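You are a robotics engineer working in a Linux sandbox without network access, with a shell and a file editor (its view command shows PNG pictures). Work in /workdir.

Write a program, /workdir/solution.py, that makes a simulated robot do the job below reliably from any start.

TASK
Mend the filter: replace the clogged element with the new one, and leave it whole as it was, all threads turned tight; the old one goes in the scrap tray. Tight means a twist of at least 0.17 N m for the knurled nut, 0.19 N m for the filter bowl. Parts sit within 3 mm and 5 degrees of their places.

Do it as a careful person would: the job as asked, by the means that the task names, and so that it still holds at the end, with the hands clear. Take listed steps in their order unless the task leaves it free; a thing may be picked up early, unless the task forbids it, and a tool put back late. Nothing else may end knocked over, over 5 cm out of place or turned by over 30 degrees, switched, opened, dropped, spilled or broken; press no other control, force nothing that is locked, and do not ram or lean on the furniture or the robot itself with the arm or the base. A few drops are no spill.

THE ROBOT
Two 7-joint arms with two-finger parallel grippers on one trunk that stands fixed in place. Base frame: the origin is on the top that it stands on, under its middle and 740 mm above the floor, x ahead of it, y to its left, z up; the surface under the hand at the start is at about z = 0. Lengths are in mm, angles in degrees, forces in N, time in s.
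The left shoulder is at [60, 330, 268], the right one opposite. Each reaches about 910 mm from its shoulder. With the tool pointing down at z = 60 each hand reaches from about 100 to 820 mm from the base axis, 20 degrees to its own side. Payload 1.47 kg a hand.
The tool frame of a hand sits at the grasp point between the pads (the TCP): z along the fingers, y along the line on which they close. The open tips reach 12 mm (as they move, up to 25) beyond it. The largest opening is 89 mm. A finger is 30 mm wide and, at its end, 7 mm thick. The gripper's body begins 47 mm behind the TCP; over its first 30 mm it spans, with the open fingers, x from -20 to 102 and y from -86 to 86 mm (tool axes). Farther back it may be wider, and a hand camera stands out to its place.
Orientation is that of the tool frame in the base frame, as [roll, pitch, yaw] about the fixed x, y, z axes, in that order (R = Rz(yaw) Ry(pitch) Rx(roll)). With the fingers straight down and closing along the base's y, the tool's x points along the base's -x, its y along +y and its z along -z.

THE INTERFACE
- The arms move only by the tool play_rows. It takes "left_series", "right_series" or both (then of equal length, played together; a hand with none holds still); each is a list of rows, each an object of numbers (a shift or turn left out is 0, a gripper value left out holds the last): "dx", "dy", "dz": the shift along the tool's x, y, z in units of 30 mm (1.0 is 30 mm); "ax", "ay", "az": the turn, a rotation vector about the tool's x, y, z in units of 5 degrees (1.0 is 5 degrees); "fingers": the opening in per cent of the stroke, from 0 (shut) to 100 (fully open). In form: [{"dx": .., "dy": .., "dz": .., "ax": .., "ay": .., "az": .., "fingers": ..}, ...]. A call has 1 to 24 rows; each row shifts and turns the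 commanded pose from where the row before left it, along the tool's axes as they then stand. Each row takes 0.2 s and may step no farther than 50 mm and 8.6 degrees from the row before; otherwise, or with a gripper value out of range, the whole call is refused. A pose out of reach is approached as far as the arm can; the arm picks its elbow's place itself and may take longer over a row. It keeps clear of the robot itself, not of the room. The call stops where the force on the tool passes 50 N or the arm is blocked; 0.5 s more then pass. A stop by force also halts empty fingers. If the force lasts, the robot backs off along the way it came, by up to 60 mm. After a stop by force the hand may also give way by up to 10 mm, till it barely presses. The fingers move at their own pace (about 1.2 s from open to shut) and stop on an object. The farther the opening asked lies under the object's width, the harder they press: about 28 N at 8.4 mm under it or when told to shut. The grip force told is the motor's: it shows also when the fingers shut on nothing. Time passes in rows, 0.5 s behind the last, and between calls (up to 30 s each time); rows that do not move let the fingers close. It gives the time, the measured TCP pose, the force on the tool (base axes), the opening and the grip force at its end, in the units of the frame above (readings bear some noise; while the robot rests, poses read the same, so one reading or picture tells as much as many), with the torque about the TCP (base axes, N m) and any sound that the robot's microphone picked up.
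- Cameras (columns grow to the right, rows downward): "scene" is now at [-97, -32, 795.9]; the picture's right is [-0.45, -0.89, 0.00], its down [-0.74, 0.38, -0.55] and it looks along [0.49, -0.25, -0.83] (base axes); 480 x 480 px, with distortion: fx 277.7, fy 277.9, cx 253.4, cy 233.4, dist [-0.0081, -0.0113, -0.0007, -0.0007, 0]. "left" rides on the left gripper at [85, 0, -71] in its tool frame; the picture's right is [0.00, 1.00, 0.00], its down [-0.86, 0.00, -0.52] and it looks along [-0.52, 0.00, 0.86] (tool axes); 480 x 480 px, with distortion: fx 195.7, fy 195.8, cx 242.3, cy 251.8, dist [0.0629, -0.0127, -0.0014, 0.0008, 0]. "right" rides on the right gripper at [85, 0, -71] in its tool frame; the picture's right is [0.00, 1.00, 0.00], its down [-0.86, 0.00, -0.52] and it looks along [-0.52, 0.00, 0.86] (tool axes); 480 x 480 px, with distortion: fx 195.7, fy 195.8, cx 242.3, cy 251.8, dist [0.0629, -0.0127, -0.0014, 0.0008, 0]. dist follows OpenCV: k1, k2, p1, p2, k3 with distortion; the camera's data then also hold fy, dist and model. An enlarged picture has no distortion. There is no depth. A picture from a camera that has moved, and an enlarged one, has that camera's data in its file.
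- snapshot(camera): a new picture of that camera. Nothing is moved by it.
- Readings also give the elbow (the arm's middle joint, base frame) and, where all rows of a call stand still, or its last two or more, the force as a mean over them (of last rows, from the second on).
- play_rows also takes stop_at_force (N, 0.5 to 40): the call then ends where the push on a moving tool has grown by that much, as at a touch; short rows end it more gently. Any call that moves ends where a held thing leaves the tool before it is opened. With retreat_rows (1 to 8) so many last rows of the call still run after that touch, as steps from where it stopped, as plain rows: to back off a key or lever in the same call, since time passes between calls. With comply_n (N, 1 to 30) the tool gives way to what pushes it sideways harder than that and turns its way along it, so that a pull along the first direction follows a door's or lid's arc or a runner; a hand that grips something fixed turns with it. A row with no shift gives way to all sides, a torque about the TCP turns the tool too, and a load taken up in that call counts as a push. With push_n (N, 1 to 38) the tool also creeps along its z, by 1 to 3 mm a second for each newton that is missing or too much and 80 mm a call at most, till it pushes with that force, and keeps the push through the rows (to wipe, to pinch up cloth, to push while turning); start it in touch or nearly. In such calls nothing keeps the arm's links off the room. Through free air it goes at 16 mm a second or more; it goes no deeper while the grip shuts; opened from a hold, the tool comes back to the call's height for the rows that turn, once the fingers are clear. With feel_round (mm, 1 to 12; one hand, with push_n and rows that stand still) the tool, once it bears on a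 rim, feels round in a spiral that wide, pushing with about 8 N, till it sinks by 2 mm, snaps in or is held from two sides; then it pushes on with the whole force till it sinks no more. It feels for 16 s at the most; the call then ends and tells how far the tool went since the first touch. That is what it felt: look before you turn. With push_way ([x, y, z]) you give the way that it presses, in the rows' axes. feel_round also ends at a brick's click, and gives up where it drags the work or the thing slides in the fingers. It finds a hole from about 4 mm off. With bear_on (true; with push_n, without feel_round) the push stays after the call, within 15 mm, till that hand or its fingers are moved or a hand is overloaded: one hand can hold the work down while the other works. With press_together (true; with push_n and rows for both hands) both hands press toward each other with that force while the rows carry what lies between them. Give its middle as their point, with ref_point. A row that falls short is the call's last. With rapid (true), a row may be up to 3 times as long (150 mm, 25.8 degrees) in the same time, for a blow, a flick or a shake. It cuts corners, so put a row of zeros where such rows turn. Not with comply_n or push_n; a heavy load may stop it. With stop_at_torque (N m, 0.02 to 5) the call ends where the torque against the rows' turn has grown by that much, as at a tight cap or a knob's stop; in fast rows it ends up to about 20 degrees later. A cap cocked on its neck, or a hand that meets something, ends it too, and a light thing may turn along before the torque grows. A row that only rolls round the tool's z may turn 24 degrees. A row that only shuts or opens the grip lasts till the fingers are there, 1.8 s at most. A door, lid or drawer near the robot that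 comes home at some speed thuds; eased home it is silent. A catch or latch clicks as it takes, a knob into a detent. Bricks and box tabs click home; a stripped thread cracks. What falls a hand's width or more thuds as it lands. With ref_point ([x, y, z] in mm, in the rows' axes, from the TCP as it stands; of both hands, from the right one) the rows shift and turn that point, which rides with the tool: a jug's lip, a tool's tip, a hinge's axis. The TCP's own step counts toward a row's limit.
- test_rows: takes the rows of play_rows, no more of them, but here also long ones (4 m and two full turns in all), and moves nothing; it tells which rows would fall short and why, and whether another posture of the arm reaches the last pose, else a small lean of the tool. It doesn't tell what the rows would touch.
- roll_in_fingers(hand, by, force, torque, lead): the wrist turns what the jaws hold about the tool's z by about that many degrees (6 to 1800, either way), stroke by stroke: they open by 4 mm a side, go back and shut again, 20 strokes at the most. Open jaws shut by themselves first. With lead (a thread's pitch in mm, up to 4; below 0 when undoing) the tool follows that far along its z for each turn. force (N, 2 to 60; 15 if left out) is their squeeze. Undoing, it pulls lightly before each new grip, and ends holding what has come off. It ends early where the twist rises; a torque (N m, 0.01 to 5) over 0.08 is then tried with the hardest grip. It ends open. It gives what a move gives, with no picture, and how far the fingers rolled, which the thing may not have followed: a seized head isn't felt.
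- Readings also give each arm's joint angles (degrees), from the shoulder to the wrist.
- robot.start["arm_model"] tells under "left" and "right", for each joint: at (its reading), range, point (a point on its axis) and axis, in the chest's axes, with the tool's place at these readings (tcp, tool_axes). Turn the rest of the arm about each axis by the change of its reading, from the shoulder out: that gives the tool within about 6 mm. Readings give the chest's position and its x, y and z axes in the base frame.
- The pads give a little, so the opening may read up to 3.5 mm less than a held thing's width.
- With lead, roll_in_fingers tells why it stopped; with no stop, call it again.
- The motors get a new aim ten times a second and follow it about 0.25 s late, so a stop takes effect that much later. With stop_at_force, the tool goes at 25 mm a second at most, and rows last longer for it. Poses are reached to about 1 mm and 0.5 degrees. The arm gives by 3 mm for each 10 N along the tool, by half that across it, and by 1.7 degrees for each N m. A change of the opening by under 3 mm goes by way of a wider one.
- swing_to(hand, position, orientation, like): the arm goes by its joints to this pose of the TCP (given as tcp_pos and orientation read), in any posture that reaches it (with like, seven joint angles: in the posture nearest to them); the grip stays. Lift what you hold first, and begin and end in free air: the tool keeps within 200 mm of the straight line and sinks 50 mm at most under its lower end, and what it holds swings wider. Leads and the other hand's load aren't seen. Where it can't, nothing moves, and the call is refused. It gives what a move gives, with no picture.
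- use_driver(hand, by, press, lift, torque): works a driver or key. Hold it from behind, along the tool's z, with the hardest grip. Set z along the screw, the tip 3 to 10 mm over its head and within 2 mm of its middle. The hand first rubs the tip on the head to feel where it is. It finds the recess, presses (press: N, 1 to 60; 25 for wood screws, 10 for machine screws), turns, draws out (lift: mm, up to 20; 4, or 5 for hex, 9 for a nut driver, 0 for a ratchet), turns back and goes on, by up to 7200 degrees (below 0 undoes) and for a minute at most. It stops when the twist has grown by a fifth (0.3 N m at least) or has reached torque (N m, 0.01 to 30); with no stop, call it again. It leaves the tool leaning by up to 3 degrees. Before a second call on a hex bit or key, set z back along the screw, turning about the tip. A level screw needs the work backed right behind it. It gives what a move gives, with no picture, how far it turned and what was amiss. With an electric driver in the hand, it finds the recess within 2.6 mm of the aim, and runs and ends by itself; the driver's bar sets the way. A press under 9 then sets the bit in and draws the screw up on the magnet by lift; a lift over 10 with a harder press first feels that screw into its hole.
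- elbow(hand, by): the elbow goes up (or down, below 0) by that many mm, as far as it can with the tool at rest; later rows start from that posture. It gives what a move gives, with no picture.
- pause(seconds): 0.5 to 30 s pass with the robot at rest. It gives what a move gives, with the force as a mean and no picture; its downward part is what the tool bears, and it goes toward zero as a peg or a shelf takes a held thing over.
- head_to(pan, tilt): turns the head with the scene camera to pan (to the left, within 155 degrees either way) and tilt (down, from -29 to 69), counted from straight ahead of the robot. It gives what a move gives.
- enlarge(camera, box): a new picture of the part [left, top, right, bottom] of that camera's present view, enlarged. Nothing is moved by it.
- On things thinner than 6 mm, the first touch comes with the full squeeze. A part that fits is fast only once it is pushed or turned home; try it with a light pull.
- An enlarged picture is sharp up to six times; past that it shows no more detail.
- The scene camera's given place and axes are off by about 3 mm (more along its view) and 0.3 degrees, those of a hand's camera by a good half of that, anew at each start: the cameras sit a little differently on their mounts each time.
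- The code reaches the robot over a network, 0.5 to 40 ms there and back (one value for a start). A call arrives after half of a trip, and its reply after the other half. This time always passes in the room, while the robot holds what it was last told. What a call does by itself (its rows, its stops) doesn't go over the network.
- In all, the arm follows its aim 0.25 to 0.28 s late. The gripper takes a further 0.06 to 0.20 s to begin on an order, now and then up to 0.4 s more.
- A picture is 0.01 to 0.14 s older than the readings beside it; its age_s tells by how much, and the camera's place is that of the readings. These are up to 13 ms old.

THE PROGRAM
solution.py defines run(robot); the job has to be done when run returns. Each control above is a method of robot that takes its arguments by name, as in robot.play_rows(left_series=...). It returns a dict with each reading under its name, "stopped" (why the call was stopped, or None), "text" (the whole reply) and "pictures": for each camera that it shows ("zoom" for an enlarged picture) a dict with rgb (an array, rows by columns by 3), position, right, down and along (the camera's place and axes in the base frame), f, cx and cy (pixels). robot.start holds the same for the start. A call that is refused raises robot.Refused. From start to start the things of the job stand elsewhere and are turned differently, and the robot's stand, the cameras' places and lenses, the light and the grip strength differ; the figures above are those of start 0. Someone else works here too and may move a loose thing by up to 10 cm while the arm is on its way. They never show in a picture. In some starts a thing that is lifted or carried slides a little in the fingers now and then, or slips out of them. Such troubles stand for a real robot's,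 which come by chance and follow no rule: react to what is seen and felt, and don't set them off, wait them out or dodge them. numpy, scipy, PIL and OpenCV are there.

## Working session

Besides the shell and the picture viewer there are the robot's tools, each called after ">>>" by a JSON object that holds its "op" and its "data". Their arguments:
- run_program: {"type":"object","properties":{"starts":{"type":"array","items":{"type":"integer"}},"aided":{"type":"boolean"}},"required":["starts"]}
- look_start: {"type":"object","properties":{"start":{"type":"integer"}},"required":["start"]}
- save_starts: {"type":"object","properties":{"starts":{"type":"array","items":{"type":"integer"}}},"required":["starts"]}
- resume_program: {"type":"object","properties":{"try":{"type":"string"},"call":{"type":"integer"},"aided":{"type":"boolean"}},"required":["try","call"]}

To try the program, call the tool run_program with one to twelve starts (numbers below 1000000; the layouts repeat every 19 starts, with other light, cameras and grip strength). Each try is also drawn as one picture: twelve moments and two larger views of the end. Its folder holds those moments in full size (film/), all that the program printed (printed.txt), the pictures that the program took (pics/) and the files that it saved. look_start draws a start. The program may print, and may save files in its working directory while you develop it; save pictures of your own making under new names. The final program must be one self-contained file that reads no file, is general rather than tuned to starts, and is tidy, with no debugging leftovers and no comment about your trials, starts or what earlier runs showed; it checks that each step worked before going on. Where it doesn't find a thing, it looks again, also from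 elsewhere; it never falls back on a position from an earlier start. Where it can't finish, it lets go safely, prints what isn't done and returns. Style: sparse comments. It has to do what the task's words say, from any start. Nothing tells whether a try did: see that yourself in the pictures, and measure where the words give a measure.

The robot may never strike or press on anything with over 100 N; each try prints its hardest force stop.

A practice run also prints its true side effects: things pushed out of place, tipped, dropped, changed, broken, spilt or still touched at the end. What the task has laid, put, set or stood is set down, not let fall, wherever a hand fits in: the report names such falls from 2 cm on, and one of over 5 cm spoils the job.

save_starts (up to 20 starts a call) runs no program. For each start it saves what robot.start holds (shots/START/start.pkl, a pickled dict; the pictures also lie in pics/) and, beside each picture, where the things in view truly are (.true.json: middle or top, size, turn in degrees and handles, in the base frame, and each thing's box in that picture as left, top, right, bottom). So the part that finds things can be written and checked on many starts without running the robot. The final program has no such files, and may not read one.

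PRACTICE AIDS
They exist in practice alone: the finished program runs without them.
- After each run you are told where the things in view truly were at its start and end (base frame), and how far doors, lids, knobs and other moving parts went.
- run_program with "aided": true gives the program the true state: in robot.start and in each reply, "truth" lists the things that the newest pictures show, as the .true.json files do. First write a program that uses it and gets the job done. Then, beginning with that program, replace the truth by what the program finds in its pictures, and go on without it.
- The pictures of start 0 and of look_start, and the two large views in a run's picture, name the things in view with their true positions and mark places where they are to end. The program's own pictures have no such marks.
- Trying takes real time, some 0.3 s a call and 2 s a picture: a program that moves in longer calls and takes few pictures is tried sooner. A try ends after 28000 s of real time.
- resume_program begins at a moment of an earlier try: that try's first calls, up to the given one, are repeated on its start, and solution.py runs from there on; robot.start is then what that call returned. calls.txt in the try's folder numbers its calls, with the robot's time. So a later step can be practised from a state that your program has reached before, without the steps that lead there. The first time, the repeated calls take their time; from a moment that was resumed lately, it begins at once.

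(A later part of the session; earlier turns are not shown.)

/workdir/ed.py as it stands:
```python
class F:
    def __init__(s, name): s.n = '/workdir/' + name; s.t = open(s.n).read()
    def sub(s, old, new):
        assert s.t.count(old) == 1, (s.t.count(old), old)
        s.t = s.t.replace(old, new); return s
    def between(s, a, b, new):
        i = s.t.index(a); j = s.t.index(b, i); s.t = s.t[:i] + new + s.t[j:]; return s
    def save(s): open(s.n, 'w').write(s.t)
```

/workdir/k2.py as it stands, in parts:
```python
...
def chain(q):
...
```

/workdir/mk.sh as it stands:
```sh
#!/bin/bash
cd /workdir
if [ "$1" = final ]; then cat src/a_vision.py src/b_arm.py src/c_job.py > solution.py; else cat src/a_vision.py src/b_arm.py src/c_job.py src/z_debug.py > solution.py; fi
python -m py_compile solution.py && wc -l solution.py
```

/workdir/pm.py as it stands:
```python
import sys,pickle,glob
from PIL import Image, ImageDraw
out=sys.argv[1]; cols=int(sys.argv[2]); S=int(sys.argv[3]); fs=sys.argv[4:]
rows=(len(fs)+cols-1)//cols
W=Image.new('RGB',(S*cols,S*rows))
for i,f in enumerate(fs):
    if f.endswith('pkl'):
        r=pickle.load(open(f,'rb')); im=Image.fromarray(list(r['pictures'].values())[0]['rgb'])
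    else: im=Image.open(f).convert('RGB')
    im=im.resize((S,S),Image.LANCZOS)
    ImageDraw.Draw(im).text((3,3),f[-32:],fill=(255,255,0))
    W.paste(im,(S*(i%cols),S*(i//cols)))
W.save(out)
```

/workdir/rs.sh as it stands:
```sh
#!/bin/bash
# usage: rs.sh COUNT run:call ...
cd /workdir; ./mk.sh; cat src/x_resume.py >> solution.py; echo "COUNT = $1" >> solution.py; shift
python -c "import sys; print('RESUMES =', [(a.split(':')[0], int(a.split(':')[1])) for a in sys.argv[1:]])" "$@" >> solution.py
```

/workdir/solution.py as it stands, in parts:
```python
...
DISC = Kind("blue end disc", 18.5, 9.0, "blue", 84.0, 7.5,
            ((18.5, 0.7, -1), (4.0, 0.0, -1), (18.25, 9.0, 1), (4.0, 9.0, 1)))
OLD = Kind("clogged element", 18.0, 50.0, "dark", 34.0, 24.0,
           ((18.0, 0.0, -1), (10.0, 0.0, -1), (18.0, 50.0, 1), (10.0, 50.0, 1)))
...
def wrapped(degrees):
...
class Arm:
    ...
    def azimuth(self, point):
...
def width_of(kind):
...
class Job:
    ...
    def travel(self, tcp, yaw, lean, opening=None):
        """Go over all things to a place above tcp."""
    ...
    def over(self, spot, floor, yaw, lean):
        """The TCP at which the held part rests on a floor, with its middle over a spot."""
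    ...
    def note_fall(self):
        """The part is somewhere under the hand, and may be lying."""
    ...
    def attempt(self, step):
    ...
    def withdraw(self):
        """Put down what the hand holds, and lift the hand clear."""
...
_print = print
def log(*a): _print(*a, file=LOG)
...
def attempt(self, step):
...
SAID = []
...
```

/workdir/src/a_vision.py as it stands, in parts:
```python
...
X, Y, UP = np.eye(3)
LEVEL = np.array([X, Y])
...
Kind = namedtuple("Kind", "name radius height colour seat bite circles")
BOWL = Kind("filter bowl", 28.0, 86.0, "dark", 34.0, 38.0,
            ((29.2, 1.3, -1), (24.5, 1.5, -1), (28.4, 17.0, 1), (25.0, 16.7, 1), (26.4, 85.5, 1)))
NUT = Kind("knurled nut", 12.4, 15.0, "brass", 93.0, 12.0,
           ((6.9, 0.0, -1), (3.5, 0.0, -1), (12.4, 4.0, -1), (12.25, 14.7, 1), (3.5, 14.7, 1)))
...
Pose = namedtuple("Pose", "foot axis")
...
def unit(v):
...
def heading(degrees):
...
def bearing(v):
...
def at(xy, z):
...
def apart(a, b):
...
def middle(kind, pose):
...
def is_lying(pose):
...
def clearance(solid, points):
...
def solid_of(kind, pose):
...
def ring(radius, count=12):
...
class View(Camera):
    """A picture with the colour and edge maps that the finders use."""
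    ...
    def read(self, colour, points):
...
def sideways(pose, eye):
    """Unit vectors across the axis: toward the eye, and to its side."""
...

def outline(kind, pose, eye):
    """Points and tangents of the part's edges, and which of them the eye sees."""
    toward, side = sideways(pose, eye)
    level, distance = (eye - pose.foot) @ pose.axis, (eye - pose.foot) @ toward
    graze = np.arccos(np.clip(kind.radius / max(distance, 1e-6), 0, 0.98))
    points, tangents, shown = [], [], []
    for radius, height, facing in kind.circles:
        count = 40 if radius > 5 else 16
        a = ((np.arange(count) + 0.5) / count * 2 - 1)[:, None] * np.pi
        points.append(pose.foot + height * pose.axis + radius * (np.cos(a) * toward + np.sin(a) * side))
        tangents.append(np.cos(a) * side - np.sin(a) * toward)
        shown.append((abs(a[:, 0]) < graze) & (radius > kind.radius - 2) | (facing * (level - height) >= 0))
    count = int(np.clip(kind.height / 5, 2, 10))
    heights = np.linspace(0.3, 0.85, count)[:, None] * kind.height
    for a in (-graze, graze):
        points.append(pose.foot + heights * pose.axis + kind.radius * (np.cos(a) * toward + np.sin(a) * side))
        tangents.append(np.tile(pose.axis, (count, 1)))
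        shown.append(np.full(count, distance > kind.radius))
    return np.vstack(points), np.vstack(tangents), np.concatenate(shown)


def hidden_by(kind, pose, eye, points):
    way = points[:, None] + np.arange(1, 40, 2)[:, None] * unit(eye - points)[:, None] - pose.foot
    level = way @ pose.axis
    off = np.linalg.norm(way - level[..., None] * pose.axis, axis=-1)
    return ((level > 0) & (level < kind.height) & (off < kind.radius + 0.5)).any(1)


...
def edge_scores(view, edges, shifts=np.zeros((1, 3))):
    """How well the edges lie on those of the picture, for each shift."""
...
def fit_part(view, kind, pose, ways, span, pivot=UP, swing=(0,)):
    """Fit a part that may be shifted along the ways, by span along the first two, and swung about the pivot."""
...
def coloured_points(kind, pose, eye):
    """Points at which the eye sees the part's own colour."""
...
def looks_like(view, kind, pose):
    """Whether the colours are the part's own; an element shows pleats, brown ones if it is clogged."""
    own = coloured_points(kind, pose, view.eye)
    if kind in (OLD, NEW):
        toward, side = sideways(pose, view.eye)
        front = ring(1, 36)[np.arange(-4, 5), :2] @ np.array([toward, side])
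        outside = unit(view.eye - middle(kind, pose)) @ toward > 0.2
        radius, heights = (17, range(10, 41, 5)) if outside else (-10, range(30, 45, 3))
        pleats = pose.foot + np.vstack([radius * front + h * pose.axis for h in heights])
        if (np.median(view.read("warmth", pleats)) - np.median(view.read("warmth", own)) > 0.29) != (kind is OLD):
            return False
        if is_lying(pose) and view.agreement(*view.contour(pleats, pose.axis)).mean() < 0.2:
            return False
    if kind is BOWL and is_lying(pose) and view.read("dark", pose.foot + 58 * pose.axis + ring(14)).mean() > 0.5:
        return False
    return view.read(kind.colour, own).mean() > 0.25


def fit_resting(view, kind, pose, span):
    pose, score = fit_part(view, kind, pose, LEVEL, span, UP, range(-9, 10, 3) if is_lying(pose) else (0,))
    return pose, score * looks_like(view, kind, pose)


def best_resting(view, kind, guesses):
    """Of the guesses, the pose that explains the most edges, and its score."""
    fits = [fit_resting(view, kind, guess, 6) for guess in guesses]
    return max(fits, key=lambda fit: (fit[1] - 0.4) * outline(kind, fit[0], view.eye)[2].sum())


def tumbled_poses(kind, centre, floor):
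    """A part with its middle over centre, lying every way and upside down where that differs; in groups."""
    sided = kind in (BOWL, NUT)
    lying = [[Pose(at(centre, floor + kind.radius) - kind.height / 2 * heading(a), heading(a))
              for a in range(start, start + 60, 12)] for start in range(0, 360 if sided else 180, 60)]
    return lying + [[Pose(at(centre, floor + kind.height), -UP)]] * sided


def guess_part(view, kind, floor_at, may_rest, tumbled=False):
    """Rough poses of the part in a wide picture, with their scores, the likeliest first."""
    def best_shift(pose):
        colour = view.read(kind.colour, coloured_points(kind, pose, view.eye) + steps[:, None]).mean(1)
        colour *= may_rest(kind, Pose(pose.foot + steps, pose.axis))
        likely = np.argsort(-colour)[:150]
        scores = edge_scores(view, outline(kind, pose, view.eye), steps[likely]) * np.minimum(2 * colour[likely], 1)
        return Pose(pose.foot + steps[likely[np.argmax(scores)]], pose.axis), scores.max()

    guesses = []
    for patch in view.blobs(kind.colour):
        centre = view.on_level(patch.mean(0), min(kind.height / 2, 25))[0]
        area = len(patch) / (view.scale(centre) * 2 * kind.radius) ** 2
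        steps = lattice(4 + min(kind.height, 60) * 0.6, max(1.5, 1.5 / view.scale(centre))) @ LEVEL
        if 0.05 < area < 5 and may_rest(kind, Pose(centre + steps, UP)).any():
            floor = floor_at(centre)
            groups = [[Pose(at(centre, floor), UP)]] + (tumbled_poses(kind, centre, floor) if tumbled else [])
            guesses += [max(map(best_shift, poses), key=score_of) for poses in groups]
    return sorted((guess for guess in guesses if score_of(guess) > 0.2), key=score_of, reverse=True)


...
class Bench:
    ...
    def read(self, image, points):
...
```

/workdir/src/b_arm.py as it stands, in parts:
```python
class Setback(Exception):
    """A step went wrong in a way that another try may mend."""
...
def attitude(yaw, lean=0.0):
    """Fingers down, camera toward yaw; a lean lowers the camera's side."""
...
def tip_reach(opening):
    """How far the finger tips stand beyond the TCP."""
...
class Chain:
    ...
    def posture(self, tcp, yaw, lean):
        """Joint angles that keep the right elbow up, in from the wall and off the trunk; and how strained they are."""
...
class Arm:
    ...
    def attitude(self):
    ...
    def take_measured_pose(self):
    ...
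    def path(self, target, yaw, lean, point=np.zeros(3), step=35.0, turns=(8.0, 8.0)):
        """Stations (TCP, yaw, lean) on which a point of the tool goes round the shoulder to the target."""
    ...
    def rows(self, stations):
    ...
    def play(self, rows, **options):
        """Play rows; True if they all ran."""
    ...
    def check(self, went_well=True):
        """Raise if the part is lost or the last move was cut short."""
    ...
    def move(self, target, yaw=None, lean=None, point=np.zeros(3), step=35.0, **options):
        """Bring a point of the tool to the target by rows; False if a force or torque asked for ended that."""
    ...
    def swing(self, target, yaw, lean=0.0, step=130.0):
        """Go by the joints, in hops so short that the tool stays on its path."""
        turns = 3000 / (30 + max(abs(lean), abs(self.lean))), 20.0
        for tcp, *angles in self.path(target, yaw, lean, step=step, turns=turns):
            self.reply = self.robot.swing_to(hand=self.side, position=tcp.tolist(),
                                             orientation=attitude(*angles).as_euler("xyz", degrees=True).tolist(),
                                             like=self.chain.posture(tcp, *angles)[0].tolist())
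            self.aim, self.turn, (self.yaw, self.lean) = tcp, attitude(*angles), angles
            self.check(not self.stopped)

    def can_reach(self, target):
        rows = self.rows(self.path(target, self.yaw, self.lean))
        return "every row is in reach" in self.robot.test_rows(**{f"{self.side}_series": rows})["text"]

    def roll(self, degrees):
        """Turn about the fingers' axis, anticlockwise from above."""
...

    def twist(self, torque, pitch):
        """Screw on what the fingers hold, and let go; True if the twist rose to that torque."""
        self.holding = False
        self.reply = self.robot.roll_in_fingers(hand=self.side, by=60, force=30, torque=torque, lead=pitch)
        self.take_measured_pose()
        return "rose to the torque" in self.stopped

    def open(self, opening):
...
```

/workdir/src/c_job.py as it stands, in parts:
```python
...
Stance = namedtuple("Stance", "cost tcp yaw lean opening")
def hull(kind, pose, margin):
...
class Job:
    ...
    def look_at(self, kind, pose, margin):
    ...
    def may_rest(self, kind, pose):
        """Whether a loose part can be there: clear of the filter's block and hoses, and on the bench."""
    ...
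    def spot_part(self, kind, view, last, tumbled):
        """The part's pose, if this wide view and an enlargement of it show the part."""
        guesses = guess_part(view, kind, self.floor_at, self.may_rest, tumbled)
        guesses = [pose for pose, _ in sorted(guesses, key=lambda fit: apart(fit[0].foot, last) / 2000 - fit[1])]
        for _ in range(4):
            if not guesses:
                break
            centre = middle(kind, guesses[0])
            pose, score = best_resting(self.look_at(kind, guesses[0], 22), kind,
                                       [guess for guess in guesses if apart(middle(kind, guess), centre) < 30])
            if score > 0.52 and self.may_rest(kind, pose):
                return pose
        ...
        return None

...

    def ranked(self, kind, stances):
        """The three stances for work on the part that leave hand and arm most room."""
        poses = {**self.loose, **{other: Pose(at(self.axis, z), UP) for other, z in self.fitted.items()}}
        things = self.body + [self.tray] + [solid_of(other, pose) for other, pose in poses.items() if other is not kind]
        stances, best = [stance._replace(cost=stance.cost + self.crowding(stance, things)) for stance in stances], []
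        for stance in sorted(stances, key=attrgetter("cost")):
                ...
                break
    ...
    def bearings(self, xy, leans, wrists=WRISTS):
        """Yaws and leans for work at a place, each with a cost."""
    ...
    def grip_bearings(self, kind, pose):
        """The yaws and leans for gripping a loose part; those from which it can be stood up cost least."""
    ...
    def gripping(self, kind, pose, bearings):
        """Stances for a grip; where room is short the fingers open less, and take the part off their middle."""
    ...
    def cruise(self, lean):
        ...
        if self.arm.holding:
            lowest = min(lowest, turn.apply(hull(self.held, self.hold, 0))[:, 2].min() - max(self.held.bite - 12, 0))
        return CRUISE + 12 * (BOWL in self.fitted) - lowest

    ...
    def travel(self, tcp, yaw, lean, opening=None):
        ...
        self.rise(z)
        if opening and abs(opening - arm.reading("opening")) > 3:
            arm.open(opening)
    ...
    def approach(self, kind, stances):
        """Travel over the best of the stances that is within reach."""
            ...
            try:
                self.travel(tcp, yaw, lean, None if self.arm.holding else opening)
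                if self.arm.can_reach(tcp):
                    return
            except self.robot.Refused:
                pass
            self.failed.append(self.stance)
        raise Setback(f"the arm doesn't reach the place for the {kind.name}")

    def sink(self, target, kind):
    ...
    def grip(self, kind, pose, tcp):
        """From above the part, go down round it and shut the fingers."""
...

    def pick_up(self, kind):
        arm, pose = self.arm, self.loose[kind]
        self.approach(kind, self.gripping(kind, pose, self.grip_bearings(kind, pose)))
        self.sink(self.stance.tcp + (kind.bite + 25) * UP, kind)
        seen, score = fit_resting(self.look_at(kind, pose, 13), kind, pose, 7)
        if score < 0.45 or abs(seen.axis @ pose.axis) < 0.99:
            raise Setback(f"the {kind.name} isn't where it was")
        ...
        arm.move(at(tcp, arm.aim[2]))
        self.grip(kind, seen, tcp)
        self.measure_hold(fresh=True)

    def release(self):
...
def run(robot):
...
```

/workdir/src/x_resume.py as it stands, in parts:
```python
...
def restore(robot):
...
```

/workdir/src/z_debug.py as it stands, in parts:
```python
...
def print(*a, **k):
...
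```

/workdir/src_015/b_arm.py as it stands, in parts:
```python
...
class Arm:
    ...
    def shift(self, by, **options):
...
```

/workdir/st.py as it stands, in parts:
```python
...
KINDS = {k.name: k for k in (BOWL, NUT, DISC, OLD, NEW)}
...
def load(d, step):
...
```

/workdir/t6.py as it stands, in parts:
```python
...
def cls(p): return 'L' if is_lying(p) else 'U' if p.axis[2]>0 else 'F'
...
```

View /tmp/m.png

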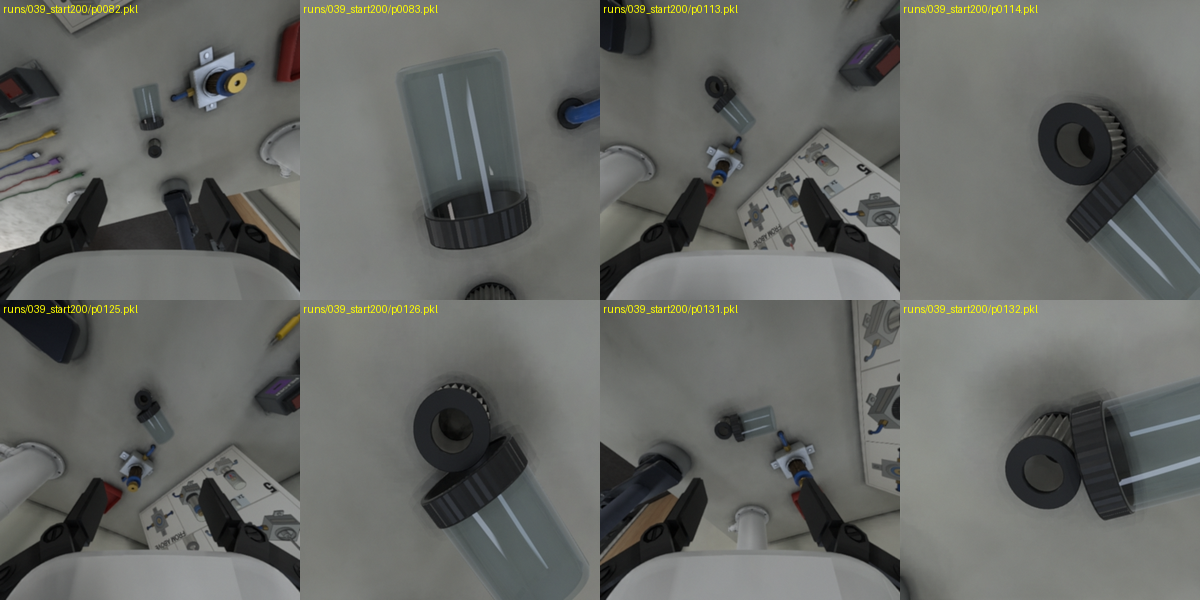

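```bash
cd /workdir && ./mk.sh final && cat > sq.py <<'E'
import sys,pickle,glob,re,numpy as np,time
from st import *
np.set_printoptions(legacy='1.25',precision=2,suppress=True)
d,kind=sys.argv[1],[k for k in KINDS.values() if k.name.startswith(sys.argv[2])][0]
job=load(d,('lay_aside','filter bowl'))
for n in map(int,sys.argv[3:]):
    def get(n): r=pickle.load(open(f'runs/{d}/p{n:04d}.pkl','rb')); return r,View(list(r['pictures'].values())[0],job.white,job.mount)
    r,v=get(n); t=time.time(); G=guess_part(v,kind,job.floor_at,job.may_rest,True)
    print(n,[(t['centre'],t['yaw'],t['tilt']) for t in r['truth'] if t['name']==kind.name],[(middle(kind,p)[:2].round().tolist(),round(bearing(p.axis)) if is_lying(p) else p.axis[2],round(s,2)) for p,s in G[:7]],'%.1fs'%(time.time()-t))
    z=get(n+1)[1]
    for p,s in G[:5]:
        q,s=fit_part(z,kind,p,LEVEL,6,UP,range(-9,10,3) if is_lying(p) else (0,))
        print('     ',middle(kind,q).round(),round(bearing(q.axis)),round(s,2),looks_like(z,kind,q),z.read('dark',coloured_points(kind,q,z.eye)).mean().round(2),z.read("dark", q.foot + 58 * q.axis + ring(14)).mean().round(2))
E
python sq.py 039_start200 filter 82 113 125 131
```

```text
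1290 solution.py
82 [([291.0, -17.0, 29.0], -101.0, 91)] [([290.0, -16.0], -12, 0.52), ([225.0, -3.0], 168, 0.45), ([274.0, 2.0], 84, 0.43), ([224.0, -2.0], 168, 0.37), ([187.0, 18.0], 1.0, 0.34), ([262.0, -43.0], -108, 0.33), ([217.0, 46.0], 72, 0.31)] 2.6s
      [290. -17.  28.] -9 0.49 True 0.99 0.0
      [224.  -4.  28.] 170 0.44 True 0.99 0.16
      [276.   6.  28.] 77 0.26 True 0.59 0.18
      [224.  -4.  28.] 170 0.44 True 0.99 0.16
      [189.  11.  43.] 0 0.12 False 0.13 0.0
113 [([245.0, -17.0, 29.0], -106.0, 91)] [([193.0, 1.0], 1.0, 0.43), ([362.0, 208.0], 168, 0.38), ([198.0, 5.0], -1.0, 0.37), ([360.0, 197.0], 180, 0.35), ([193.0, -11.0], -120, 0.34), ([260.0, -95.0], -144, 0.34), ([218.0, 13.0], 36, 0.25)] 1.1s
      [197.   1.  43.] 0 0.23 True 0.62 0.83
      [356. 202.  28.] 159 0.0 False 0.0 0.0
      [199.   6.  43.] 0 0.24 True 0.53 1.0
      [354. 191.  28.] 171 0.0 False 0.0 0.0
      [201. -16.  28.] -113 0.28 True 0.52 0.34
125 [([245.0, -17.0, 29.0], -106.0, 91)] [([197.0, 4.0], 1.0, 0.56), ([195.0, 2.0], -1.0, 0.52), ([178.0, -2.0], 168, 0.41), ([167.0, -39.0], -132, 0.36), ([251.0, -85.0], 180, 0.32), ([237.0, -34.0], -24, 0.32), ([363.0, 208.0], 168, 0.31)] 1.1s
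      [194.   3.  43.] 0 0.2 True 0.38 0.92
      [193.   5.  43.] 0 0.25 True 0.29 1.0
      [179.   2.  28.] 164 0.48 True 1.0 0.27
      [168. -44.  28.] -137 0.14 True 0.49 0.0
      [254. -79.  28.] -174 0.01 False 0.0 0.0
131 [([245.0, -17.0, 29.0], -106.0, 91)] [([210.0, 11.0], -1.0, 0.44), ([200.0, 0.0], 1.0, 0.28), ([239.0, -28.0], -36, 0.26), ([235.0, 17.0], 24, 0.24), ([206.0, 25.0], 60, 0.23), ([251.0, -84.0], 180, 0.23), ([253.0, -58.0], 132, 0.22)] 1.5s
      [206.   5.  43.] 0 0.23 True 0.52 0.99
      [200.  -3.  43.] 0 0.18 True 0.8 0.75
      [242. -29.  28.] -27 0.13 True 0.82 0.0
      [233.  17.  28.] 24 0.15 True 0.86 0.0
      [212.  28.  28.] 53 0.11 True 1.0 0.02
```

```bash
cd /workdir && cat > e7.py <<'E'
from ed import F
a=F('src/a_vision.py')
a.between('def outline(kind, pose, eye):','def hidden_by(','''def grazing_angle(kind, pose, eye):
    distance = (eye - pose.foot) @ sideways(pose, eye)[0]
    return np.arccos(kind.radius / max(distance, kind.radius))


def flanks(kind, pose, eye):
    """Points and tangents of the part's two straight edges, and which of them the eye sees."""
    (toward, side), graze = sideways(pose, eye), grazing_angle(kind, pose, eye)
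    line = pose.foot + np.linspace(0.3, 0.85, int(np.clip(kind.height / 5, 2, 10)))[:, None] * kind.height * pose.axis
    points = np.vstack([line + kind.radius * (np.cos(a) * toward + np.sin(a) * side) for a in (-graze, graze)])
    return points, np.tile(pose.axis, (len(points), 1)), np.full(len(points), graze > 0)


def outline(kind, pose, eye):
    """Points and tangents of all the part's edges, and which of them the eye sees."""
    (toward, side), graze = sideways(pose, eye), max(grazing_angle(kind, pose, eye), 0.2)
    level, edges = (eye - pose.foot) @ pose.axis, [flanks(kind, pose, eye)]
    for radius, height, facing in kind.circles:
        count = 40 if radius > 5 else 16
        a = ((np.arange(count) + 0.5) / count * 2 - 1)[:, None] * np.pi
        edges.append((pose.foot + height * pose.axis + radius * (np.cos(a) * toward + np.sin(a) * side),
                      np.cos(a) * side - np.sin(a) * toward,
                      (abs(a[:, 0]) < graze) & (radius > kind.radius - 2) | (facing * (level - height) >= 0)))
    return tuple(map(np.concatenate, zip(*edges)))


''')
a.sub('''    if kind is BOWL and is_lying(pose) and view.read("dark", pose.foot + 58 * pose.axis + ring(14)).mean() > 0.5:
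''','''    if kind is BOWL and is_lying(pose) and edge_scores(view, flanks(kind, pose, view.eye))[0] < 0.35:
''')
a.sub('''        outside = unit(view.eye - middle(kind, pose)) @ toward > 0.2
        radius, heights = (17, range(10, 41, 5)) if outside else (-10, range(30, 45, 3))''','''        from_aside = unit(view.eye - middle(kind, pose)) @ toward > 0.2
        radius, heights = (17, range(10, 41, 5)) if from_aside else (-10, range(30, 45, 3))''')
a.between('def fit_resting(','def guess_part(','''def fit_resting(view, kind, pose, span):
    return fit_part(view, kind, pose, LEVEL, span, UP, range(-9, 10, 3) if is_lying(pose) else (0,))


def best_resting(view, kind, guesses):
    """Of the guesses, the pose that explains the most edges, if any fits well."""
    fits = [(pose, (score - 0.4) * outline(kind, pose, view.eye)[2].sum())
            for pose, score in (fit_resting(view, kind, guess, 6) for guess in guesses)
            if score > (0.44 if is_lying(pose) else 0.52) and looks_like(view, kind, pose)]
    return max(fits, key=score_of)[0] if fits else None


def tumbled_poses(kind, centre, floor):
    """A part with its colour over centre, lying every way and upside down where that differs; in groups."""
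    sided, height = kind in (BOWL, NUT), 9 if kind is BOWL else kind.height / 2
    lying = [[Pose(at(centre, floor + kind.radius) - height * heading(a), heading(a))
              for a in range(start, start + 60, 12)] for start in range(0, 360 if sided else 180, 60)]
    return lying + [[Pose(at(centre, floor + kind.height), -UP)]] * sided


''')
a.sub('''BOWL = Kind("filter bowl", 28.0, 86.0, "dark", 34.0, 38.0,''','''BOWL = Kind("filter bowl", 28.0, 86.0, "dark", 34.0, 50.0,''')
a.save()
c=F('src/c_job.py')
c.sub('''            pose, score = best_resting(self.look_at(kind, guesses[0], 22), kind,
                                       [guess for guess in guesses if apart(middle(kind, guess), centre) < 30])
            if score > 0.52 and self.may_rest(kind, pose):''','''            pose = best_resting(self.look_at(kind, guesses[0], 22), kind,
                                [guess for guess in guesses if apart(middle(kind, guess), centre) < 30])
            if pose is not None and self.may_rest(kind, pose):''')
c.sub('if score < 0.45 or abs(seen.axis @ pose.axis) < 0.99:','if score < (0.35 if is_lying(pose) else 0.45) or abs(seen.axis @ pose.axis) < 0.99:')
c.sub('''        self.grip(kind, seen, tcp)
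''','''        self.grip(kind, seen, tcp)
        self.failed = [stance for stance in self.failed if apart(stance.tcp, tcp) > 50]
''')
c.sub('''            lowest = min(lowest, turn.apply(hull(self.held, self.hold, 0))[:, 2].min() - max(self.held.bite - 12, 0))
''','''            slide = np.clip(self.held.bite - 12, 0, 24)
            lowest = min(lowest, turn.apply(hull(self.held, self.hold, 0))[:, 2].min() - slide)
''')
c.save()
E
python e7.py; ./mk.sh final; cat t6.py; sed -i 's/z.read("dark", q.foot + 58 \* q.axis + ring(14)).mean().round(2)/edge_scores(z,flanks(kind,q,z.eye)).round(2)/' sq.py; python sq.py 039_start200 filter 82 113 125 131
```

```text
1298 solution.py
import sys,pickle,time,numpy as np
from multiprocessing import Pool
import solution as S
from solution import *
from shots_of import shots
K={k.name:k for k in (BOWL,NUT,DISC,OLD,NEW)}
def cls(p): return 'L' if is_lying(p) else 'U' if p.axis[2]>0 else 'F'
def one(a):
    run,name,n=a; kind=K[name]
    try: w=pickle.load(open(f'runs/{run}/p{n:04d}.pkl','rb')); z=pickle.load(open(f'runs/{run}/p{n+1:04d}.pkl','rb'))
    except FileNotFoundError: return ''
    t=[t for t in w['truth']+z['truth'] if t['name']==name]
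    if not t: return ''
    t=t[0]; c=np.array(t['centre']); tc='U' if t['tilt']<30 else 'L' if t['tilt']<120 else 'F'
    t0=time.process_time()
    v=View(w['pictures']['right']); zv=View(z['pictures']['zoom'],v.white)
    floor=lambda xy: 0.0 if apart(xy,c)<60 else None
    g=[(p,s) for p,s in guess_part(v,kind,floor,True) if s>0.2]
    near=[p for p,s in g if apart(middle(kind,p),c)<30]
    rank=[i for i,(p,s) in enumerate(g) if apart(middle(kind,p),c)<30][:1]
    if not near: return f'{run[4:]} {name[:8]} {n} {tc} NO GUESS {v.project(c).round()}'
    p,s=best_resting(zv,kind,near)
    ok=(cls(p)==tc or (tc=='F' and cls(p)=='U' and kind not in (NUT,BOWL))) and s>0.55 and apart(middle(kind,p),c)<5
    other=[]
    for k in K.values():
        if k is not kind:
            gg=[q for q,ss in guess_part(v,k,floor,True) if ss>0.2 and apart(middle(k,q),c)<30]
            if gg:
                q,ss=best_resting(zv,k,gg)
                if ss>0.45: other.append((k.name[:5],cls(q),round(float(ss),2)))
    line=f'{run[4:]} {name[:8]} {n} {tc} -> {cls(p)} {s:.2f} err {apart(middle(kind,p),c):.1f} rank {rank} {other} {"" if ok else "BAD"}'
    return line if not ok or other or s<0.62 or len(sys.argv)>1 else 'ok'
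jobs=[(r,k,n) for r in [f'022_start{i}' for i in (4,5,6,8,10)] for k,n in shots(r)]
with Pool(2) as P: out=P.map(one,jobs)
print('\n'.join(l for l in out if l and l!='ok')); print(out.count('ok'),'ok')
82 [([291.0, -17.0, 29.0], -101.0, 91)] [([291.0, -16.0], -12, 0.53), ([225.0, -2.0], 168, 0.43), ([360.0, 199.0], 168, 0.42), ([187.0, 18.0], 1.0, 0.34), ([332.0, -72.0], 36, 0.34), ([249.0, -70.0], 144, 0.33), ([362.0, 240.0], 180, 0.31)] 2.4s
      [290. -17.  28.] -9 0.49 True 0.99 [0.57]
      [224.  -4.  28.] 170 0.44 False 0.99 [-0.07]
      [354. 193.  28.] 159 0.0 False 0.0 [0.]
      [189.  11.  43.] 0 0.12 False 0.13 [0.]
      [332. -75.  28.] 34 0.13 False 0.22 [0.05]
113 [([245.0, -17.0, 29.0], -106.0, 91)] [([243.0, -16.0], -12, 0.62), ([193.0, 1.0], 1.0, 0.43), ([178.0, 2.0], 168, 0.42), ([260.0, -88.0], -156, 0.37), ([198.0, 5.0], -1.0, 0.37), ([361.0, 199.0], 168, 0.37), ([360.0, 197.0], 180, 0.35)] 1.1s
      [244. -17.  28.] -15 0.64 False 1.0 [0.29]
      [197.   1.  43.] 0 0.23 True 0.62 [0.65]
      [179.   2.  28.] 165 0.61 False 1.0 [0.07]
      [256. -90.  28.] -162 0.0 False 0.0 [0.01]
      [199.   6.  43.] 0 0.24 True 0.53 [0.45]
125 [([245.0, -17.0, 29.0], -106.0, 91)] [([197.0, 4.0], 1.0, 0.56), ([195.0, 2.0], -1.0, 0.52), ([245.0, -16.0], -12, 0.52), ([439.0, 142.0], -60, 0.39), ([179.0, -2.0], 168, 0.36), ([350.0, 188.0], 168, 0.33), ([220.0, 47.0], 72, 0.33)] 1.1s
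      [194.   3.  43.] 0 0.2 True 0.38 [0.45]
      [193.   5.  43.] 0 0.25 True 0.29 [0.46]
      [244. -17.  28.] -16 0.57 True 1.0 [0.41]
      [433. 136.  28.] -69 0.0 False 0.0 [0.]
      [179.   2.  28.] 164 0.48 False 1.0 [0.06]
131 [([245.0, -17.0, 29.0], -106.0, 91)] [([210.0, 11.0], -1.0, 0.44), ([334.0, -201.0], 12, 0.37), ([243.0, -24.0], -24, 0.36), ([200.0, 0.0], 1.0, 0.28), ([181.0, 4.0], 156, 0.26), ([248.0, 9.0], 0, 0.25), ([206.0, -13.0], -72, 0.23)] 1.5s
      [206.   5.  43.] 0 0.23 True 0.52 [0.52]
      [ 328. -207.   28.] 3 0.0 False 0.0 [0.]
      [244. -17.  28.] -15 0.59 True 0.94 [0.49]
      [200.  -3.  43.] 0 0.18 True 0.8 [0.33]
      [179.   2.  28.] 165 0.47 False 1.0 [0.02]
```

```bash
cd /workdir && cat > e8.py <<'E'
from ed import F
a=F('src/a_vision.py')
a.sub('flanks(kind, pose, view.eye))[0] < 0.35:','flanks(kind, pose, view.eye))[0] < 0.22:')
a.save()
b=F('src/b_arm.py')
b.sub('''    def twist(self, torque, pitch):''','''    def wipe(self, shift):
        """Move sideways while pressing down lightly."""
        self.play(self.rows(self.path(self.aim + shift, self.yaw, self.lean, step=3.0)), push_n=4.0)
        self.take_measured_pose()

    def twist(self, torque, pitch):''')
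b.save()
c=F('src/c_job.py')
c.sub('''    def ranked(self, kind, stances):
        """The three stances for work on the part that leave hand and arm most room."""
        poses = {**self.loose, **{other: Pose(at(self.axis, z), UP) for other, z in self.fitted.items()}}
        things = self.body + [self.tray] + [solid_of(other, pose) for other, pose in poses.items() if other is not kind]
''','''    def things_beside(self, kind):
        poses = {**self.loose, **{other: Pose(at(self.axis, z), UP) for other, z in self.fitted.items()}}
        return self.body + [self.tray] + [solid_of(other, pose) for other, pose in poses.items() if other is not kind]

    def ranked(self, kind, stances):
        """The three stances for work on the part that leave hand and arm most room."""
        things = self.things_beside(kind)
''')
c.sub('''    def pick_up(self, kind):
        arm, pose = self.arm, self.loose[kind]
        self.approach(kind, self.gripping(kind, pose, self.grip_bearings(kind, pose)))
''','''    def drag_clear(self, kind):
        """Press the finger tips on a low part, and draw it to where there is more room."""
        def room_along(shift):
            points = at(centre, 5) + np.outer([0.2, 0.5, 1], shift)
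            return (sum(min(clearance(thing, point[None]) for thing in things) for point in points)
                    - self.bench.read(self.bench.beyond, points).sum())

        arm, pose, things = self.arm, self.loose[kind], self.things_beside(kind)
        centre = middle(kind, pose)
        touch = at(centre, solid_of(kind, pose).height + tip_reach(0))
        self.approach(kind, [Stance(cost, touch, yaw, lean, 0.0) for cost, yaw, lean in self.bearings(centre, [0])])
        self.sink(touch + 8 * UP, kind)
        if not arm.move(touch - 5 * UP, step=1.5, stop_at_force=3.0):
            arm.wipe(max(ring(45, 24), key=room_along))

    def pick_up(self, kind):
        arm, pose = self.arm, self.loose[kind]
        stances = self.gripping(kind, pose, self.grip_bearings(kind, pose))
        if (is_lying(pose) or kind.height < 20) and self.ranked(kind, stances)[0].cost > 2500:
            self.drag_clear(kind)
            raise Setback(f"the fingers have no room round the {kind.name}")
        self.approach(kind, stances)
''')
c.sub("if opening and abs(opening - arm.reading","if opening is not None and abs(opening - arm.reading")
c.save()
t=F('t6.py')
t.sub('''floor=lambda xy: 0.0 if apart(xy,c)<60 else None''','''floor=lambda xy: 0.0; may=lambda k,p: apart(middle(k,p),c)<80''')
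t.sub('guess_part(v,kind,floor,True)','guess_part(v,kind,floor,may,True)').sub('guess_part(v,k,floor,True)','guess_part(v,k,floor,may,True)')
t.sub('''    p,s=best_resting(zv,kind,near)
''','''    p=best_resting(zv,kind,near)
    if p is None: return f'{run[4:]} {name[:8]} {n} {tc} NONE'
    s=fit_resting(zv,kind,p,1)[1]
''').sub('and s>0.55 ','').sub('''                q,ss=best_resting(zv,k,gg)
                if ss>0.45: other.append((k.name[:5],cls(q),round(float(ss),2)))''','''                q=best_resting(zv,k,gg)
                if q is not None: other.append((k.name[:5],cls(q),round(float(fit_resting(zv,k,q,1)[1]),2)))''').sub('s<0.62','s<0.55')
t.save()
E
python e8.py; ./mk.sh final; awk 'length>120' solution.py; python t6.py; grep -n "STEP" runs/039_start195/log.txt | sed -n 7,10p; ./rs.sh 1 039_start195:325
```

```text
1325 solution.py
start4 knurled  274 U -> U 0.94 err 1.9 rank [0] [('blue ', 'L', 0.54)] 
start5 filter b 270 L -> L 0.80 err 2.7 rank [0] [('new e', 'L', 0.52)] 
start5 knurled  280 F -> F 0.94 err 1.6 rank [0] [('blue ', 'L', 0.49)] 
start10 knurled  339 L NONE
68 ok
528:== STEP ('lay_aside', 'knurled nut') at call 327
556:== STEP ('lay_aside', 'knurled nut') at call 339
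580:== STEP ('lay_aside', 'knurled nut') at call 354
611:== STEP ('lay_aside', 'knurled nut') at call 369
1409 solution.py
```

```bash
cd /workdir; ./rs.sh 1 039_start195:327; sed -n 325,328p runs/039_start195/calls.txt
```

```text
1409 solution.py
325 464.7 s play_rows
326 465.8 s play_rows
327 467.1 s play_rows
328 468.6 s play_rows
```

>>> {"op": "resume_program", "data": {"try": "039_start195", "call": 327, "aided": true}}

```text
start 195: the program ran to its end; ended at 513 s after 31 calls; force stops 0; side effects: none; picture: runs/040_start195/film.png
truly, at the start (base frame, mm): new element middle [192.0, -104.0, 25.0], turned -103.0 degrees; blue end disc middle [285.0, -155.0, 89.0], turned -90.0 degrees; knurled nut middle [285.0, -155.0, 101.0], turned -90.0 degrees; filter bowl middle [285.0, -155.0, 77.0], turned -90.0 degrees; clogged element middle [285.0, -155.0, 59.0], turned -90.0 degrees; scrap tray top [275.0, -345.0, 4.0], turned -90.0 degrees; leaflet middle [516.0, -230.0, 133.0], turned -102.0 degrees; scrap tray middle [275.0, -345.0, 15.0], turned -90.0 degrees; yellow plug middle [317.0, 249.0, 6.0], turned -180.0 degrees
truly, at the end (base frame, mm): new element middle [192.0, -104.0, 25.0], turned -103.0 degrees; blue end disc middle [285.0, -155.0, 89.0], turned -90.0 degrees; knurled nut middle [375.0, -45.0, 8.0], turned -28.0 degrees; filter bowl middle [124.0, 75.0, 29.0], turned -143.0 degrees; clogged element middle [285.0, -155.0, 59.0], turned -90.0 degrees; scrap tray top [275.0, -345.0, 4.0], turned -90.0 degrees; leaflet middle [516.0, -230.0, 133.0], turned -102.0 degrees; yellow plug middle [317.0, 249.0, 6.0], turned -180.0 degrees; scrap tray middle [275.0, -345.0, 15.0], turned -90.0 degrees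; wiring chart middle [574.0, 515.0, 133.0], turned -90.0 degrees; purple plug middle [246.0, 301.0, 7.0], turned -180.0 degrees; green plug middle [177.0, 271.0, 6.0], turned 180.0 degrees; blue plug middle [281.0, 349.0, 7.0], turned -180.0 degrees
retries 0 [] t 512.7 n 358 el -281.0
```

```bash
cd /workdir && cat > src/x_place.py <<'E'

def run(robot):
    spy, job, step = restore(robot); arm = job.arm
    try:
        for name, rel, lean in CASES:
            kind = KINDS[name]
            if kind is OLD and DISC in job.fitted: job.attempt(partial(job.lay_aside, DISC))
            job.attempt(partial(job.take_upright, kind))
            spot = at(job.axis + rel, 0)
            yaw = arm.azimuth(spot) - 10 if lean else bearing(np.r_[rel, 0]) if rel[0] > 0 or rel[1] > 0 else 0.0
            yaw = arm.azimuth(spot) - np.clip(wrapped(arm.azimuth(spot) - yaw), -100, 140)
            job.travel(job.over(spot, 42.0, yaw, lean), yaw, lean)
            arm.move(job.over(spot, 42.0, yaw, lean), step=8.0, stop_at_force=6.0)
            log("DROP", kind.name, rel); arm.open(width_of(kind) + 8); job.note_fall()
            job.attempt(partial(job.lay_aside, kind))
        job.withdraw()
    except Exception:
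        log(traceback.format_exc()); SAID.append(traceback.format_exc()[-200:])
    _print("retries", sum("Trying" in s for s in SAID), [s for s in SAID if "Trying" not in s], "t", spy.t, "n", spy.n, "el", spy.minelbow)
E
grep "STEP" runs/038_start197/log.txt | sed -n 5p; ./rs.sh 1 038_start197:$(grep "STEP ('lay_aside', 'blue" runs/038_start197/log.txt | head -1 | awk '{print $NF}'); cat src/x_place.py >> solution.py; echo 'CASES=[("knurled nut",(22,54),0),("knurled nut",(-52,-26),0),("blue end disc",(28,57),0),("blue end disc",(58,34),0),("knurled nut",(20,-170),0),("blue end disc",(-30,-160),0)]' >> solution.py
```

```text
== STEP ('lay_aside', 'blue end disc') at call 189
1409 solution.py
```

>>> {"op": "resume_program", "data": {"try": "038_start197", "call": 189, "aided": true}}

```text
start 197: the program ran to its end; ended at 608 s after 192 calls; force stops 0; side effects: none; picture: runs/041_start197/film.png
truly, at the start (base frame, mm): new element middle [343.0, -74.0, 25.0], turned -64.0 degrees; blue end disc middle [285.0, -155.0, 89.0], turned -90.0 degrees; knurled nut middle [285.0, -155.0, 101.0], turned -90.0 degrees; filter bowl middle [285.0, -155.0, 77.0], turned -90.0 degrees; clogged element middle [285.0, -155.0, 59.0], turned -90.0 degrees; scrap tray top [275.0, -345.0, 4.0], turned -90.0 degrees; leaflet middle [532.0, -282.0, 133.0], turned -96.0 degrees; scrap tray middle [275.0, -345.0, 15.0], turned -90.0 degrees; yellow plug middle [317.0, 249.0, 6.0], turned -180.0 degrees
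truly, at the end (base frame, mm): new element middle [345.0, -73.0, 25.0], turned -62.0 degrees; blue end disc middle [285.0, -155.0, 89.0], turned -90.0 degrees; knurled nut middle [221.0, -196.0, 8.0], turned -72.0 degrees; filter bowl middle [275.0, 75.0, 43.0], turned -89.0 degrees; clogged element middle [285.0, -155.0, 59.0], turned -90.0 degrees; scrap tray top [275.0, -345.0, 4.0], turned -90.0 degrees; scrap tray middle [275.0, -345.0, 15.0], turned -90.0 degrees; leaflet middle [532.0, -282.0, 133.0], turned -96.0 degrees; wiring chart middle [574.0, 515.0, 133.0], turned -90.0 degrees; yellow plug middle [317.0, 249.0, 6.0], turned -180.0 degrees; blue plug middle [281.0, 349.0, 7.0], turned -180.0 degrees
```

```bash
cd /workdir && python sk.py 041_start197 189 400 knurl | cut -c1-1500; grep -B12 REFUSED runs/041_start197/log.txt | sed 's/ #.*//' | cut -c1-250 | tail -8; ls runs/041_start197/*.pkl | wc -l
```

```text
195S[185, -55, 8]0 196E <pick_up> (w 10 lean 0 cost 21 open 46.8) 201E 205E[185, -55, 8]1 
DROP knurled nut (22, 54)
 <locate> 217S[310, -101, 8]0 218E <pick_up> (w -50 lean 0 cost 1773 open 0.0) 223! in row 7  force on tool changed by as 
PRINT Trying again: the fingers have no room round the knurled nut.
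 <locate> 231S[314, -103, 8]0 232E <pick_up> (w 140 lean 0 cost 2371 open 0.0) 236! in row 20  force on tool changed by a 
PRINT Trying again: the hand met something at the knurled nut.
 <locate> 243S 244E <pick_up> (w -20 lean 0 cost 3355 open 0.0) 248! in row 20  force on tool changed by a 
PRINT Trying again: the hand met something at the knurled nut.
 <locate> 253S 254E <pick_up> (w -50 lean 0 cost 3939 open 0.0) 259! in row 8  force on tool changed by as 
PRINT Trying again: the fingers have no room round the knurled nut.
 <locate> 267S[323, -104, 8]0 268E <pick_up> (w -20 lean 0 cost 3873 open 0.0) 272! in row 20  force on tool changed by a 
PRINT Trying again: the hand met something at the knurled nut.
 <locate> 277S 278E <pick_up> (w 150 lean 0 cost 4018 open 0.0) 284! in row 20  force on tool changed by a 
PRINT Trying again: the hand met something at the knurled nut.
 <locate> 290S 291E <pick_up> (w 10 lean 0 cost 4627 open 0.0) 296! in row 7  force on tool changed by as 
PRINT Trying again: the fingers have no room round the knurled nut.
 <locate> 303S[334, -106, 8]0 304E <pick_up> (w 50 lean 0 cost 3395 open 0.0) 309! in row 8  force on tool changed by as 
PRINT Trying again: the fingers have no room round the knurled nut.
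 <locate> 317S[368, -122, 8]0 318E <pick_up> (w -40 lean 0 cost 580 open 46.8) 323E 327E[367, -122, 8]0 <park> (spot[184.5 -55.6 0. ]) 334S[127, -72, 130]1 (w 10 lean 0 cost 21 open 42.8) <set_down> 337E[185, -55, 130]0 339E[185, -55, 39]0 341! in row 23  force on tool changed by a 342E[186, -54, 8]1 <locate> 350S[186, -54, 8]0 351E <pick_up> (w 10 lean 0 cost 20 open 46.8) 356E 360E[185, -54, 8]1 
DROP knurled nut (-52, -26)
 <locate> 372S[233, -183, 8]0 373E <pick_up> (w 40 lean 0 cost 1617 open 0.0) 378! in row 8  force on tool changed by as 379!right hand out of reach, approached as 
PRINT Trying again: the fingers have no room round the knurled nut.
 <locate> 381!381 swing_to REFUSED it found no way t
377 play_ 602.3 20 231.8 -185.0 46.3 / 179.9 0.2 0.2 F 0.0 -0.1 -0.1 Tz 0.02 o 0.0 20.4 J1 13.8 el -326.4 | 
378 play_ 604.4 9 232.3 -184.6 39.3 / 179.9 0.2 0.2 F -0.7 -0.1 0.7 Tz -0.03 o 0.0 19.9 J1 15.2 el -326.8 | stopped in row 8 (right hand): the force on the tool changed by as much as was asked; the commanded pose now lies on the row's line, as far al
379 play_ 606.6 16 218.7 -197.9 39.3 / -179.8 -0.1 0.3 F 1.5 2.3 3.0 Tz 0.02 o 0.0 21.8 J1 24.1 el -357.7 |  right hand out of reach, approached as far as the arm can: row 8 (row 8: the arm would meet the robot's body; short by 2.0 mm and 0.0 degrees
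PRINT Trying again: the fingers have no room round the knurled nut.
== STEP ('lay_aside', 'knurled nut') at call 379
>> locate knurled nut
380 play_ 607.5 2 216.5 -199.6 57.6 / 179.8 -0.1 0.2 F -0.2 -0.6 0.4 Tz 0.01 o 0.0 20.1 J1 24.2 el -372.3 | 
381 swing_to REFUSED it found no way there; nothing moved {'hand': 'right', 'position': [218.69999999999996, -197.90000000000003, 102.79239150076296], 'orientation': [180.0, -0.10000060923669335, 0.3003490670909131], 'like': [-13.562834408708085, -80
48
```

```bash
cd /workdir && grep -E "^(22[2-4]|236|248|259|260|272|296|297|309|310) " runs/041_start197/log.txt | sed 's/ #.*//; s/stopped in //' | cut -c1-130; python pm.py /tmp/m.png 4 300 runs/041_start197/p0{218,232,268,304}.pkl
```

```text
222 play_ 323.6 20 309.0 -102.4 46.7 / 179.9 0.2 92.2 F 0.1 -0.6 0.4 Tz -0.01 o 0.0 22.4 J1 -17.7 el -282.4 | 
223 play_ 325.6 9 309.6 -101.8 39.4 / 179.9 0.2 92.2 F 0.3 0.0 1.1 Tz 0.0 o 0.0 22.9 J1 -19.8 el -288.0 | row 7 (right hand): the 
224 play_ 329.4 16 353.3 -113.5 29.2 / -180.0 0.2 92.3 F 0.2 -0.3 -1.0 Tz 0.0 o 0.0 23.2 J1 -21.0 el -316.3 | 
236 play_ 350.1 20 313.9 -103.2 56.8 / -180.0 -0.1 -98.5 F 0.4 0.2 1.3 Tz 0.02 o 0.1 15.7 J1 -38.1 el -199.3 | row 20 (right hand)
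248 play_ 370.6 20 313.5 -103.9 58.3 / -180.0 0.1 61.7 F -0.8 -0.2 2.2 Tz 0.04 o 0.0 21.6 J1 -20.5 el -273.8 | row 20 (right hand)
259 play_ 390.2 9 313.9 -103.3 39.3 / 179.8 0.1 91.6 F -0.6 -0.8 0.7 Tz -0.02 o 0.0 22.9 J1 -23.9 el -289.5 | row 8 (right hand): 
260 play_ 394.0 16 357.5 -114.7 31.2 / 180.0 0.0 91.7 F 0.3 0.3 -0.2 Tz -0.03 o 0.0 22.3 J1 -23.9 el -323.2 | 
272 play_ 417.0 20 321.7 -104.6 58.5 / 180.0 0.3 60.6 F -0.1 0.0 0.4 Tz 0.0 o 0.0 22.0 J1 -23.6 el -275.9 | row 20 (right hand): t
296 play_ 463.0 9 322.6 -104.1 39.4 / 179.8 0.0 30.9 F 0.0 -0.2 1.7 Tz 0.03 o 0.0 18.5 J1 -48.0 el -268.7 | row 7 (right hand): th
297 play_ 466.8 16 361.7 -127.8 32.5 / 180.0 0.0 30.7 F 0.3 0.3 -1.3 Tz 0.0 o 0.0 18.5 J1 -74.8 el -241.3 | 
309 play_ 488.3 9 333.7 -107.4 39.4 / -179.9 0.0 -11.1 F -0.9 -0.8 1.4 Tz -0.02 o 0.0 22.7 J1 -52.8 el -223.8 | row 8 (right hand)
310 play_ 492.1 16 373.0 -129.2 39.3 / -179.8 0.2 -10.8 F -2.2 0.2 4.8 Tz -0.02 o 0.0 21.9 J1 -68.6 el -213.9 | 
```

View /tmp/m.png

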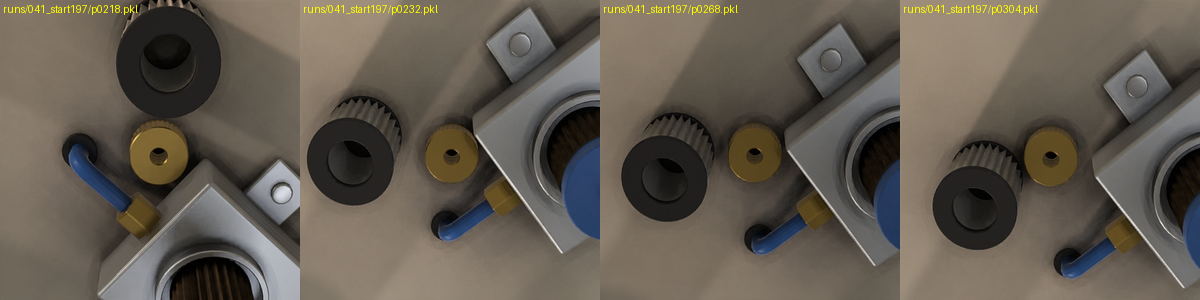

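```bash
cd /workdir && cat > e9.py <<'E'
from ed import F
b=F('src/b_arm.py')
b.between('''        for tcp, *angles in self.path(target, yaw, lean, step=step, turns=turns):''','''    def can_reach(''','''        for tcp, *angles in self.path(target, yaw, lean, step=step, turns=turns):
            try:
                self.reply = self.robot.swing_to(hand=self.side, position=tcp.tolist(),
                                                 orientation=attitude(*angles).as_euler("xyz", degrees=True).tolist(),
                                                 like=self.chain.posture(tcp, *angles)[0].tolist())
            except self.robot.Refused:
                self.move(tcp, *angles)
                continue
            self.aim, self.turn, (self.yaw, self.lean) = tcp, attitude(*angles), angles
            self.check(not self.stopped)

''')
b.sub('''"""Go by the joints, in hops so short that the tool stays on its path."""''','''"""Go by the joints, in hops so short that the tool stays on its path; by rows where a hop is refused."""''')
b.save()
c=F('src/c_job.py')
c.between('''            try:
                self.travel(tcp, yaw, lean, None if''','''        raise Setback(f"the arm doesn't reach''','''            self.travel(tcp, yaw, lean, None if self.arm.holding else opening)
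            if self.arm.can_reach(tcp):
                return
            self.failed.append(self.stance)
''')
c.between('''        def room_along(shift):''','''        arm, pose, things =''','''        def room_along(shift):
            points = at(centre, 5) + np.outer([0.1, 0.3, 0.5, 0.75, 1], shift)
            gaps = np.array([min(clearance(thing, point[None]) for thing in things) for point in points]) - kind.radius
            return (np.minimum(gaps, 5 * gaps) - self.bench.read(self.bench.beyond, points)
                    + 0.5 * np.minimum(apart(points, arm.shoulder), 240)).sum()

''')
c.sub('''        self.approach(kind, [Stance(cost, touch, yaw, lean, 0.0) for cost, yaw, lean in self.bearings(centre, [0])])
        self.sink(touch + 8 * UP, kind)
        if not arm.move(touch - 5 * UP, step=1.5, stop_at_force=3.0):
''','''        self.approach(kind, [Stance(cost + 300 * shift.any(), touch + shift, yaw, lean, 0.0)
                             for cost, yaw, lean in self.bearings(centre, [0]) for shift in [0 * X, *ring(7, 8)]])
        self.sink(self.stance.tcp + 8 * UP, kind)
        if not arm.move(self.stance.tcp - 5 * UP, step=1.5, stop_at_force=3.0):
''')
c.save()
E
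python e9.py;  ./rs.sh 1 038_start197:189; cat src/x_place.py >> solution.py; echo 'CASES=[("knurled nut",(-22,54),0),("knurled nut",(-52,-26),0),("blue end disc",(-28,57),0),("blue end disc",(58,-34),0),("knurled nut",(20,-170),0),("blue end disc",(-30,-160),0)]' >> solution.py; awk 'length>120' src/[abc]_*.py
```

```text
1412 solution.py
```

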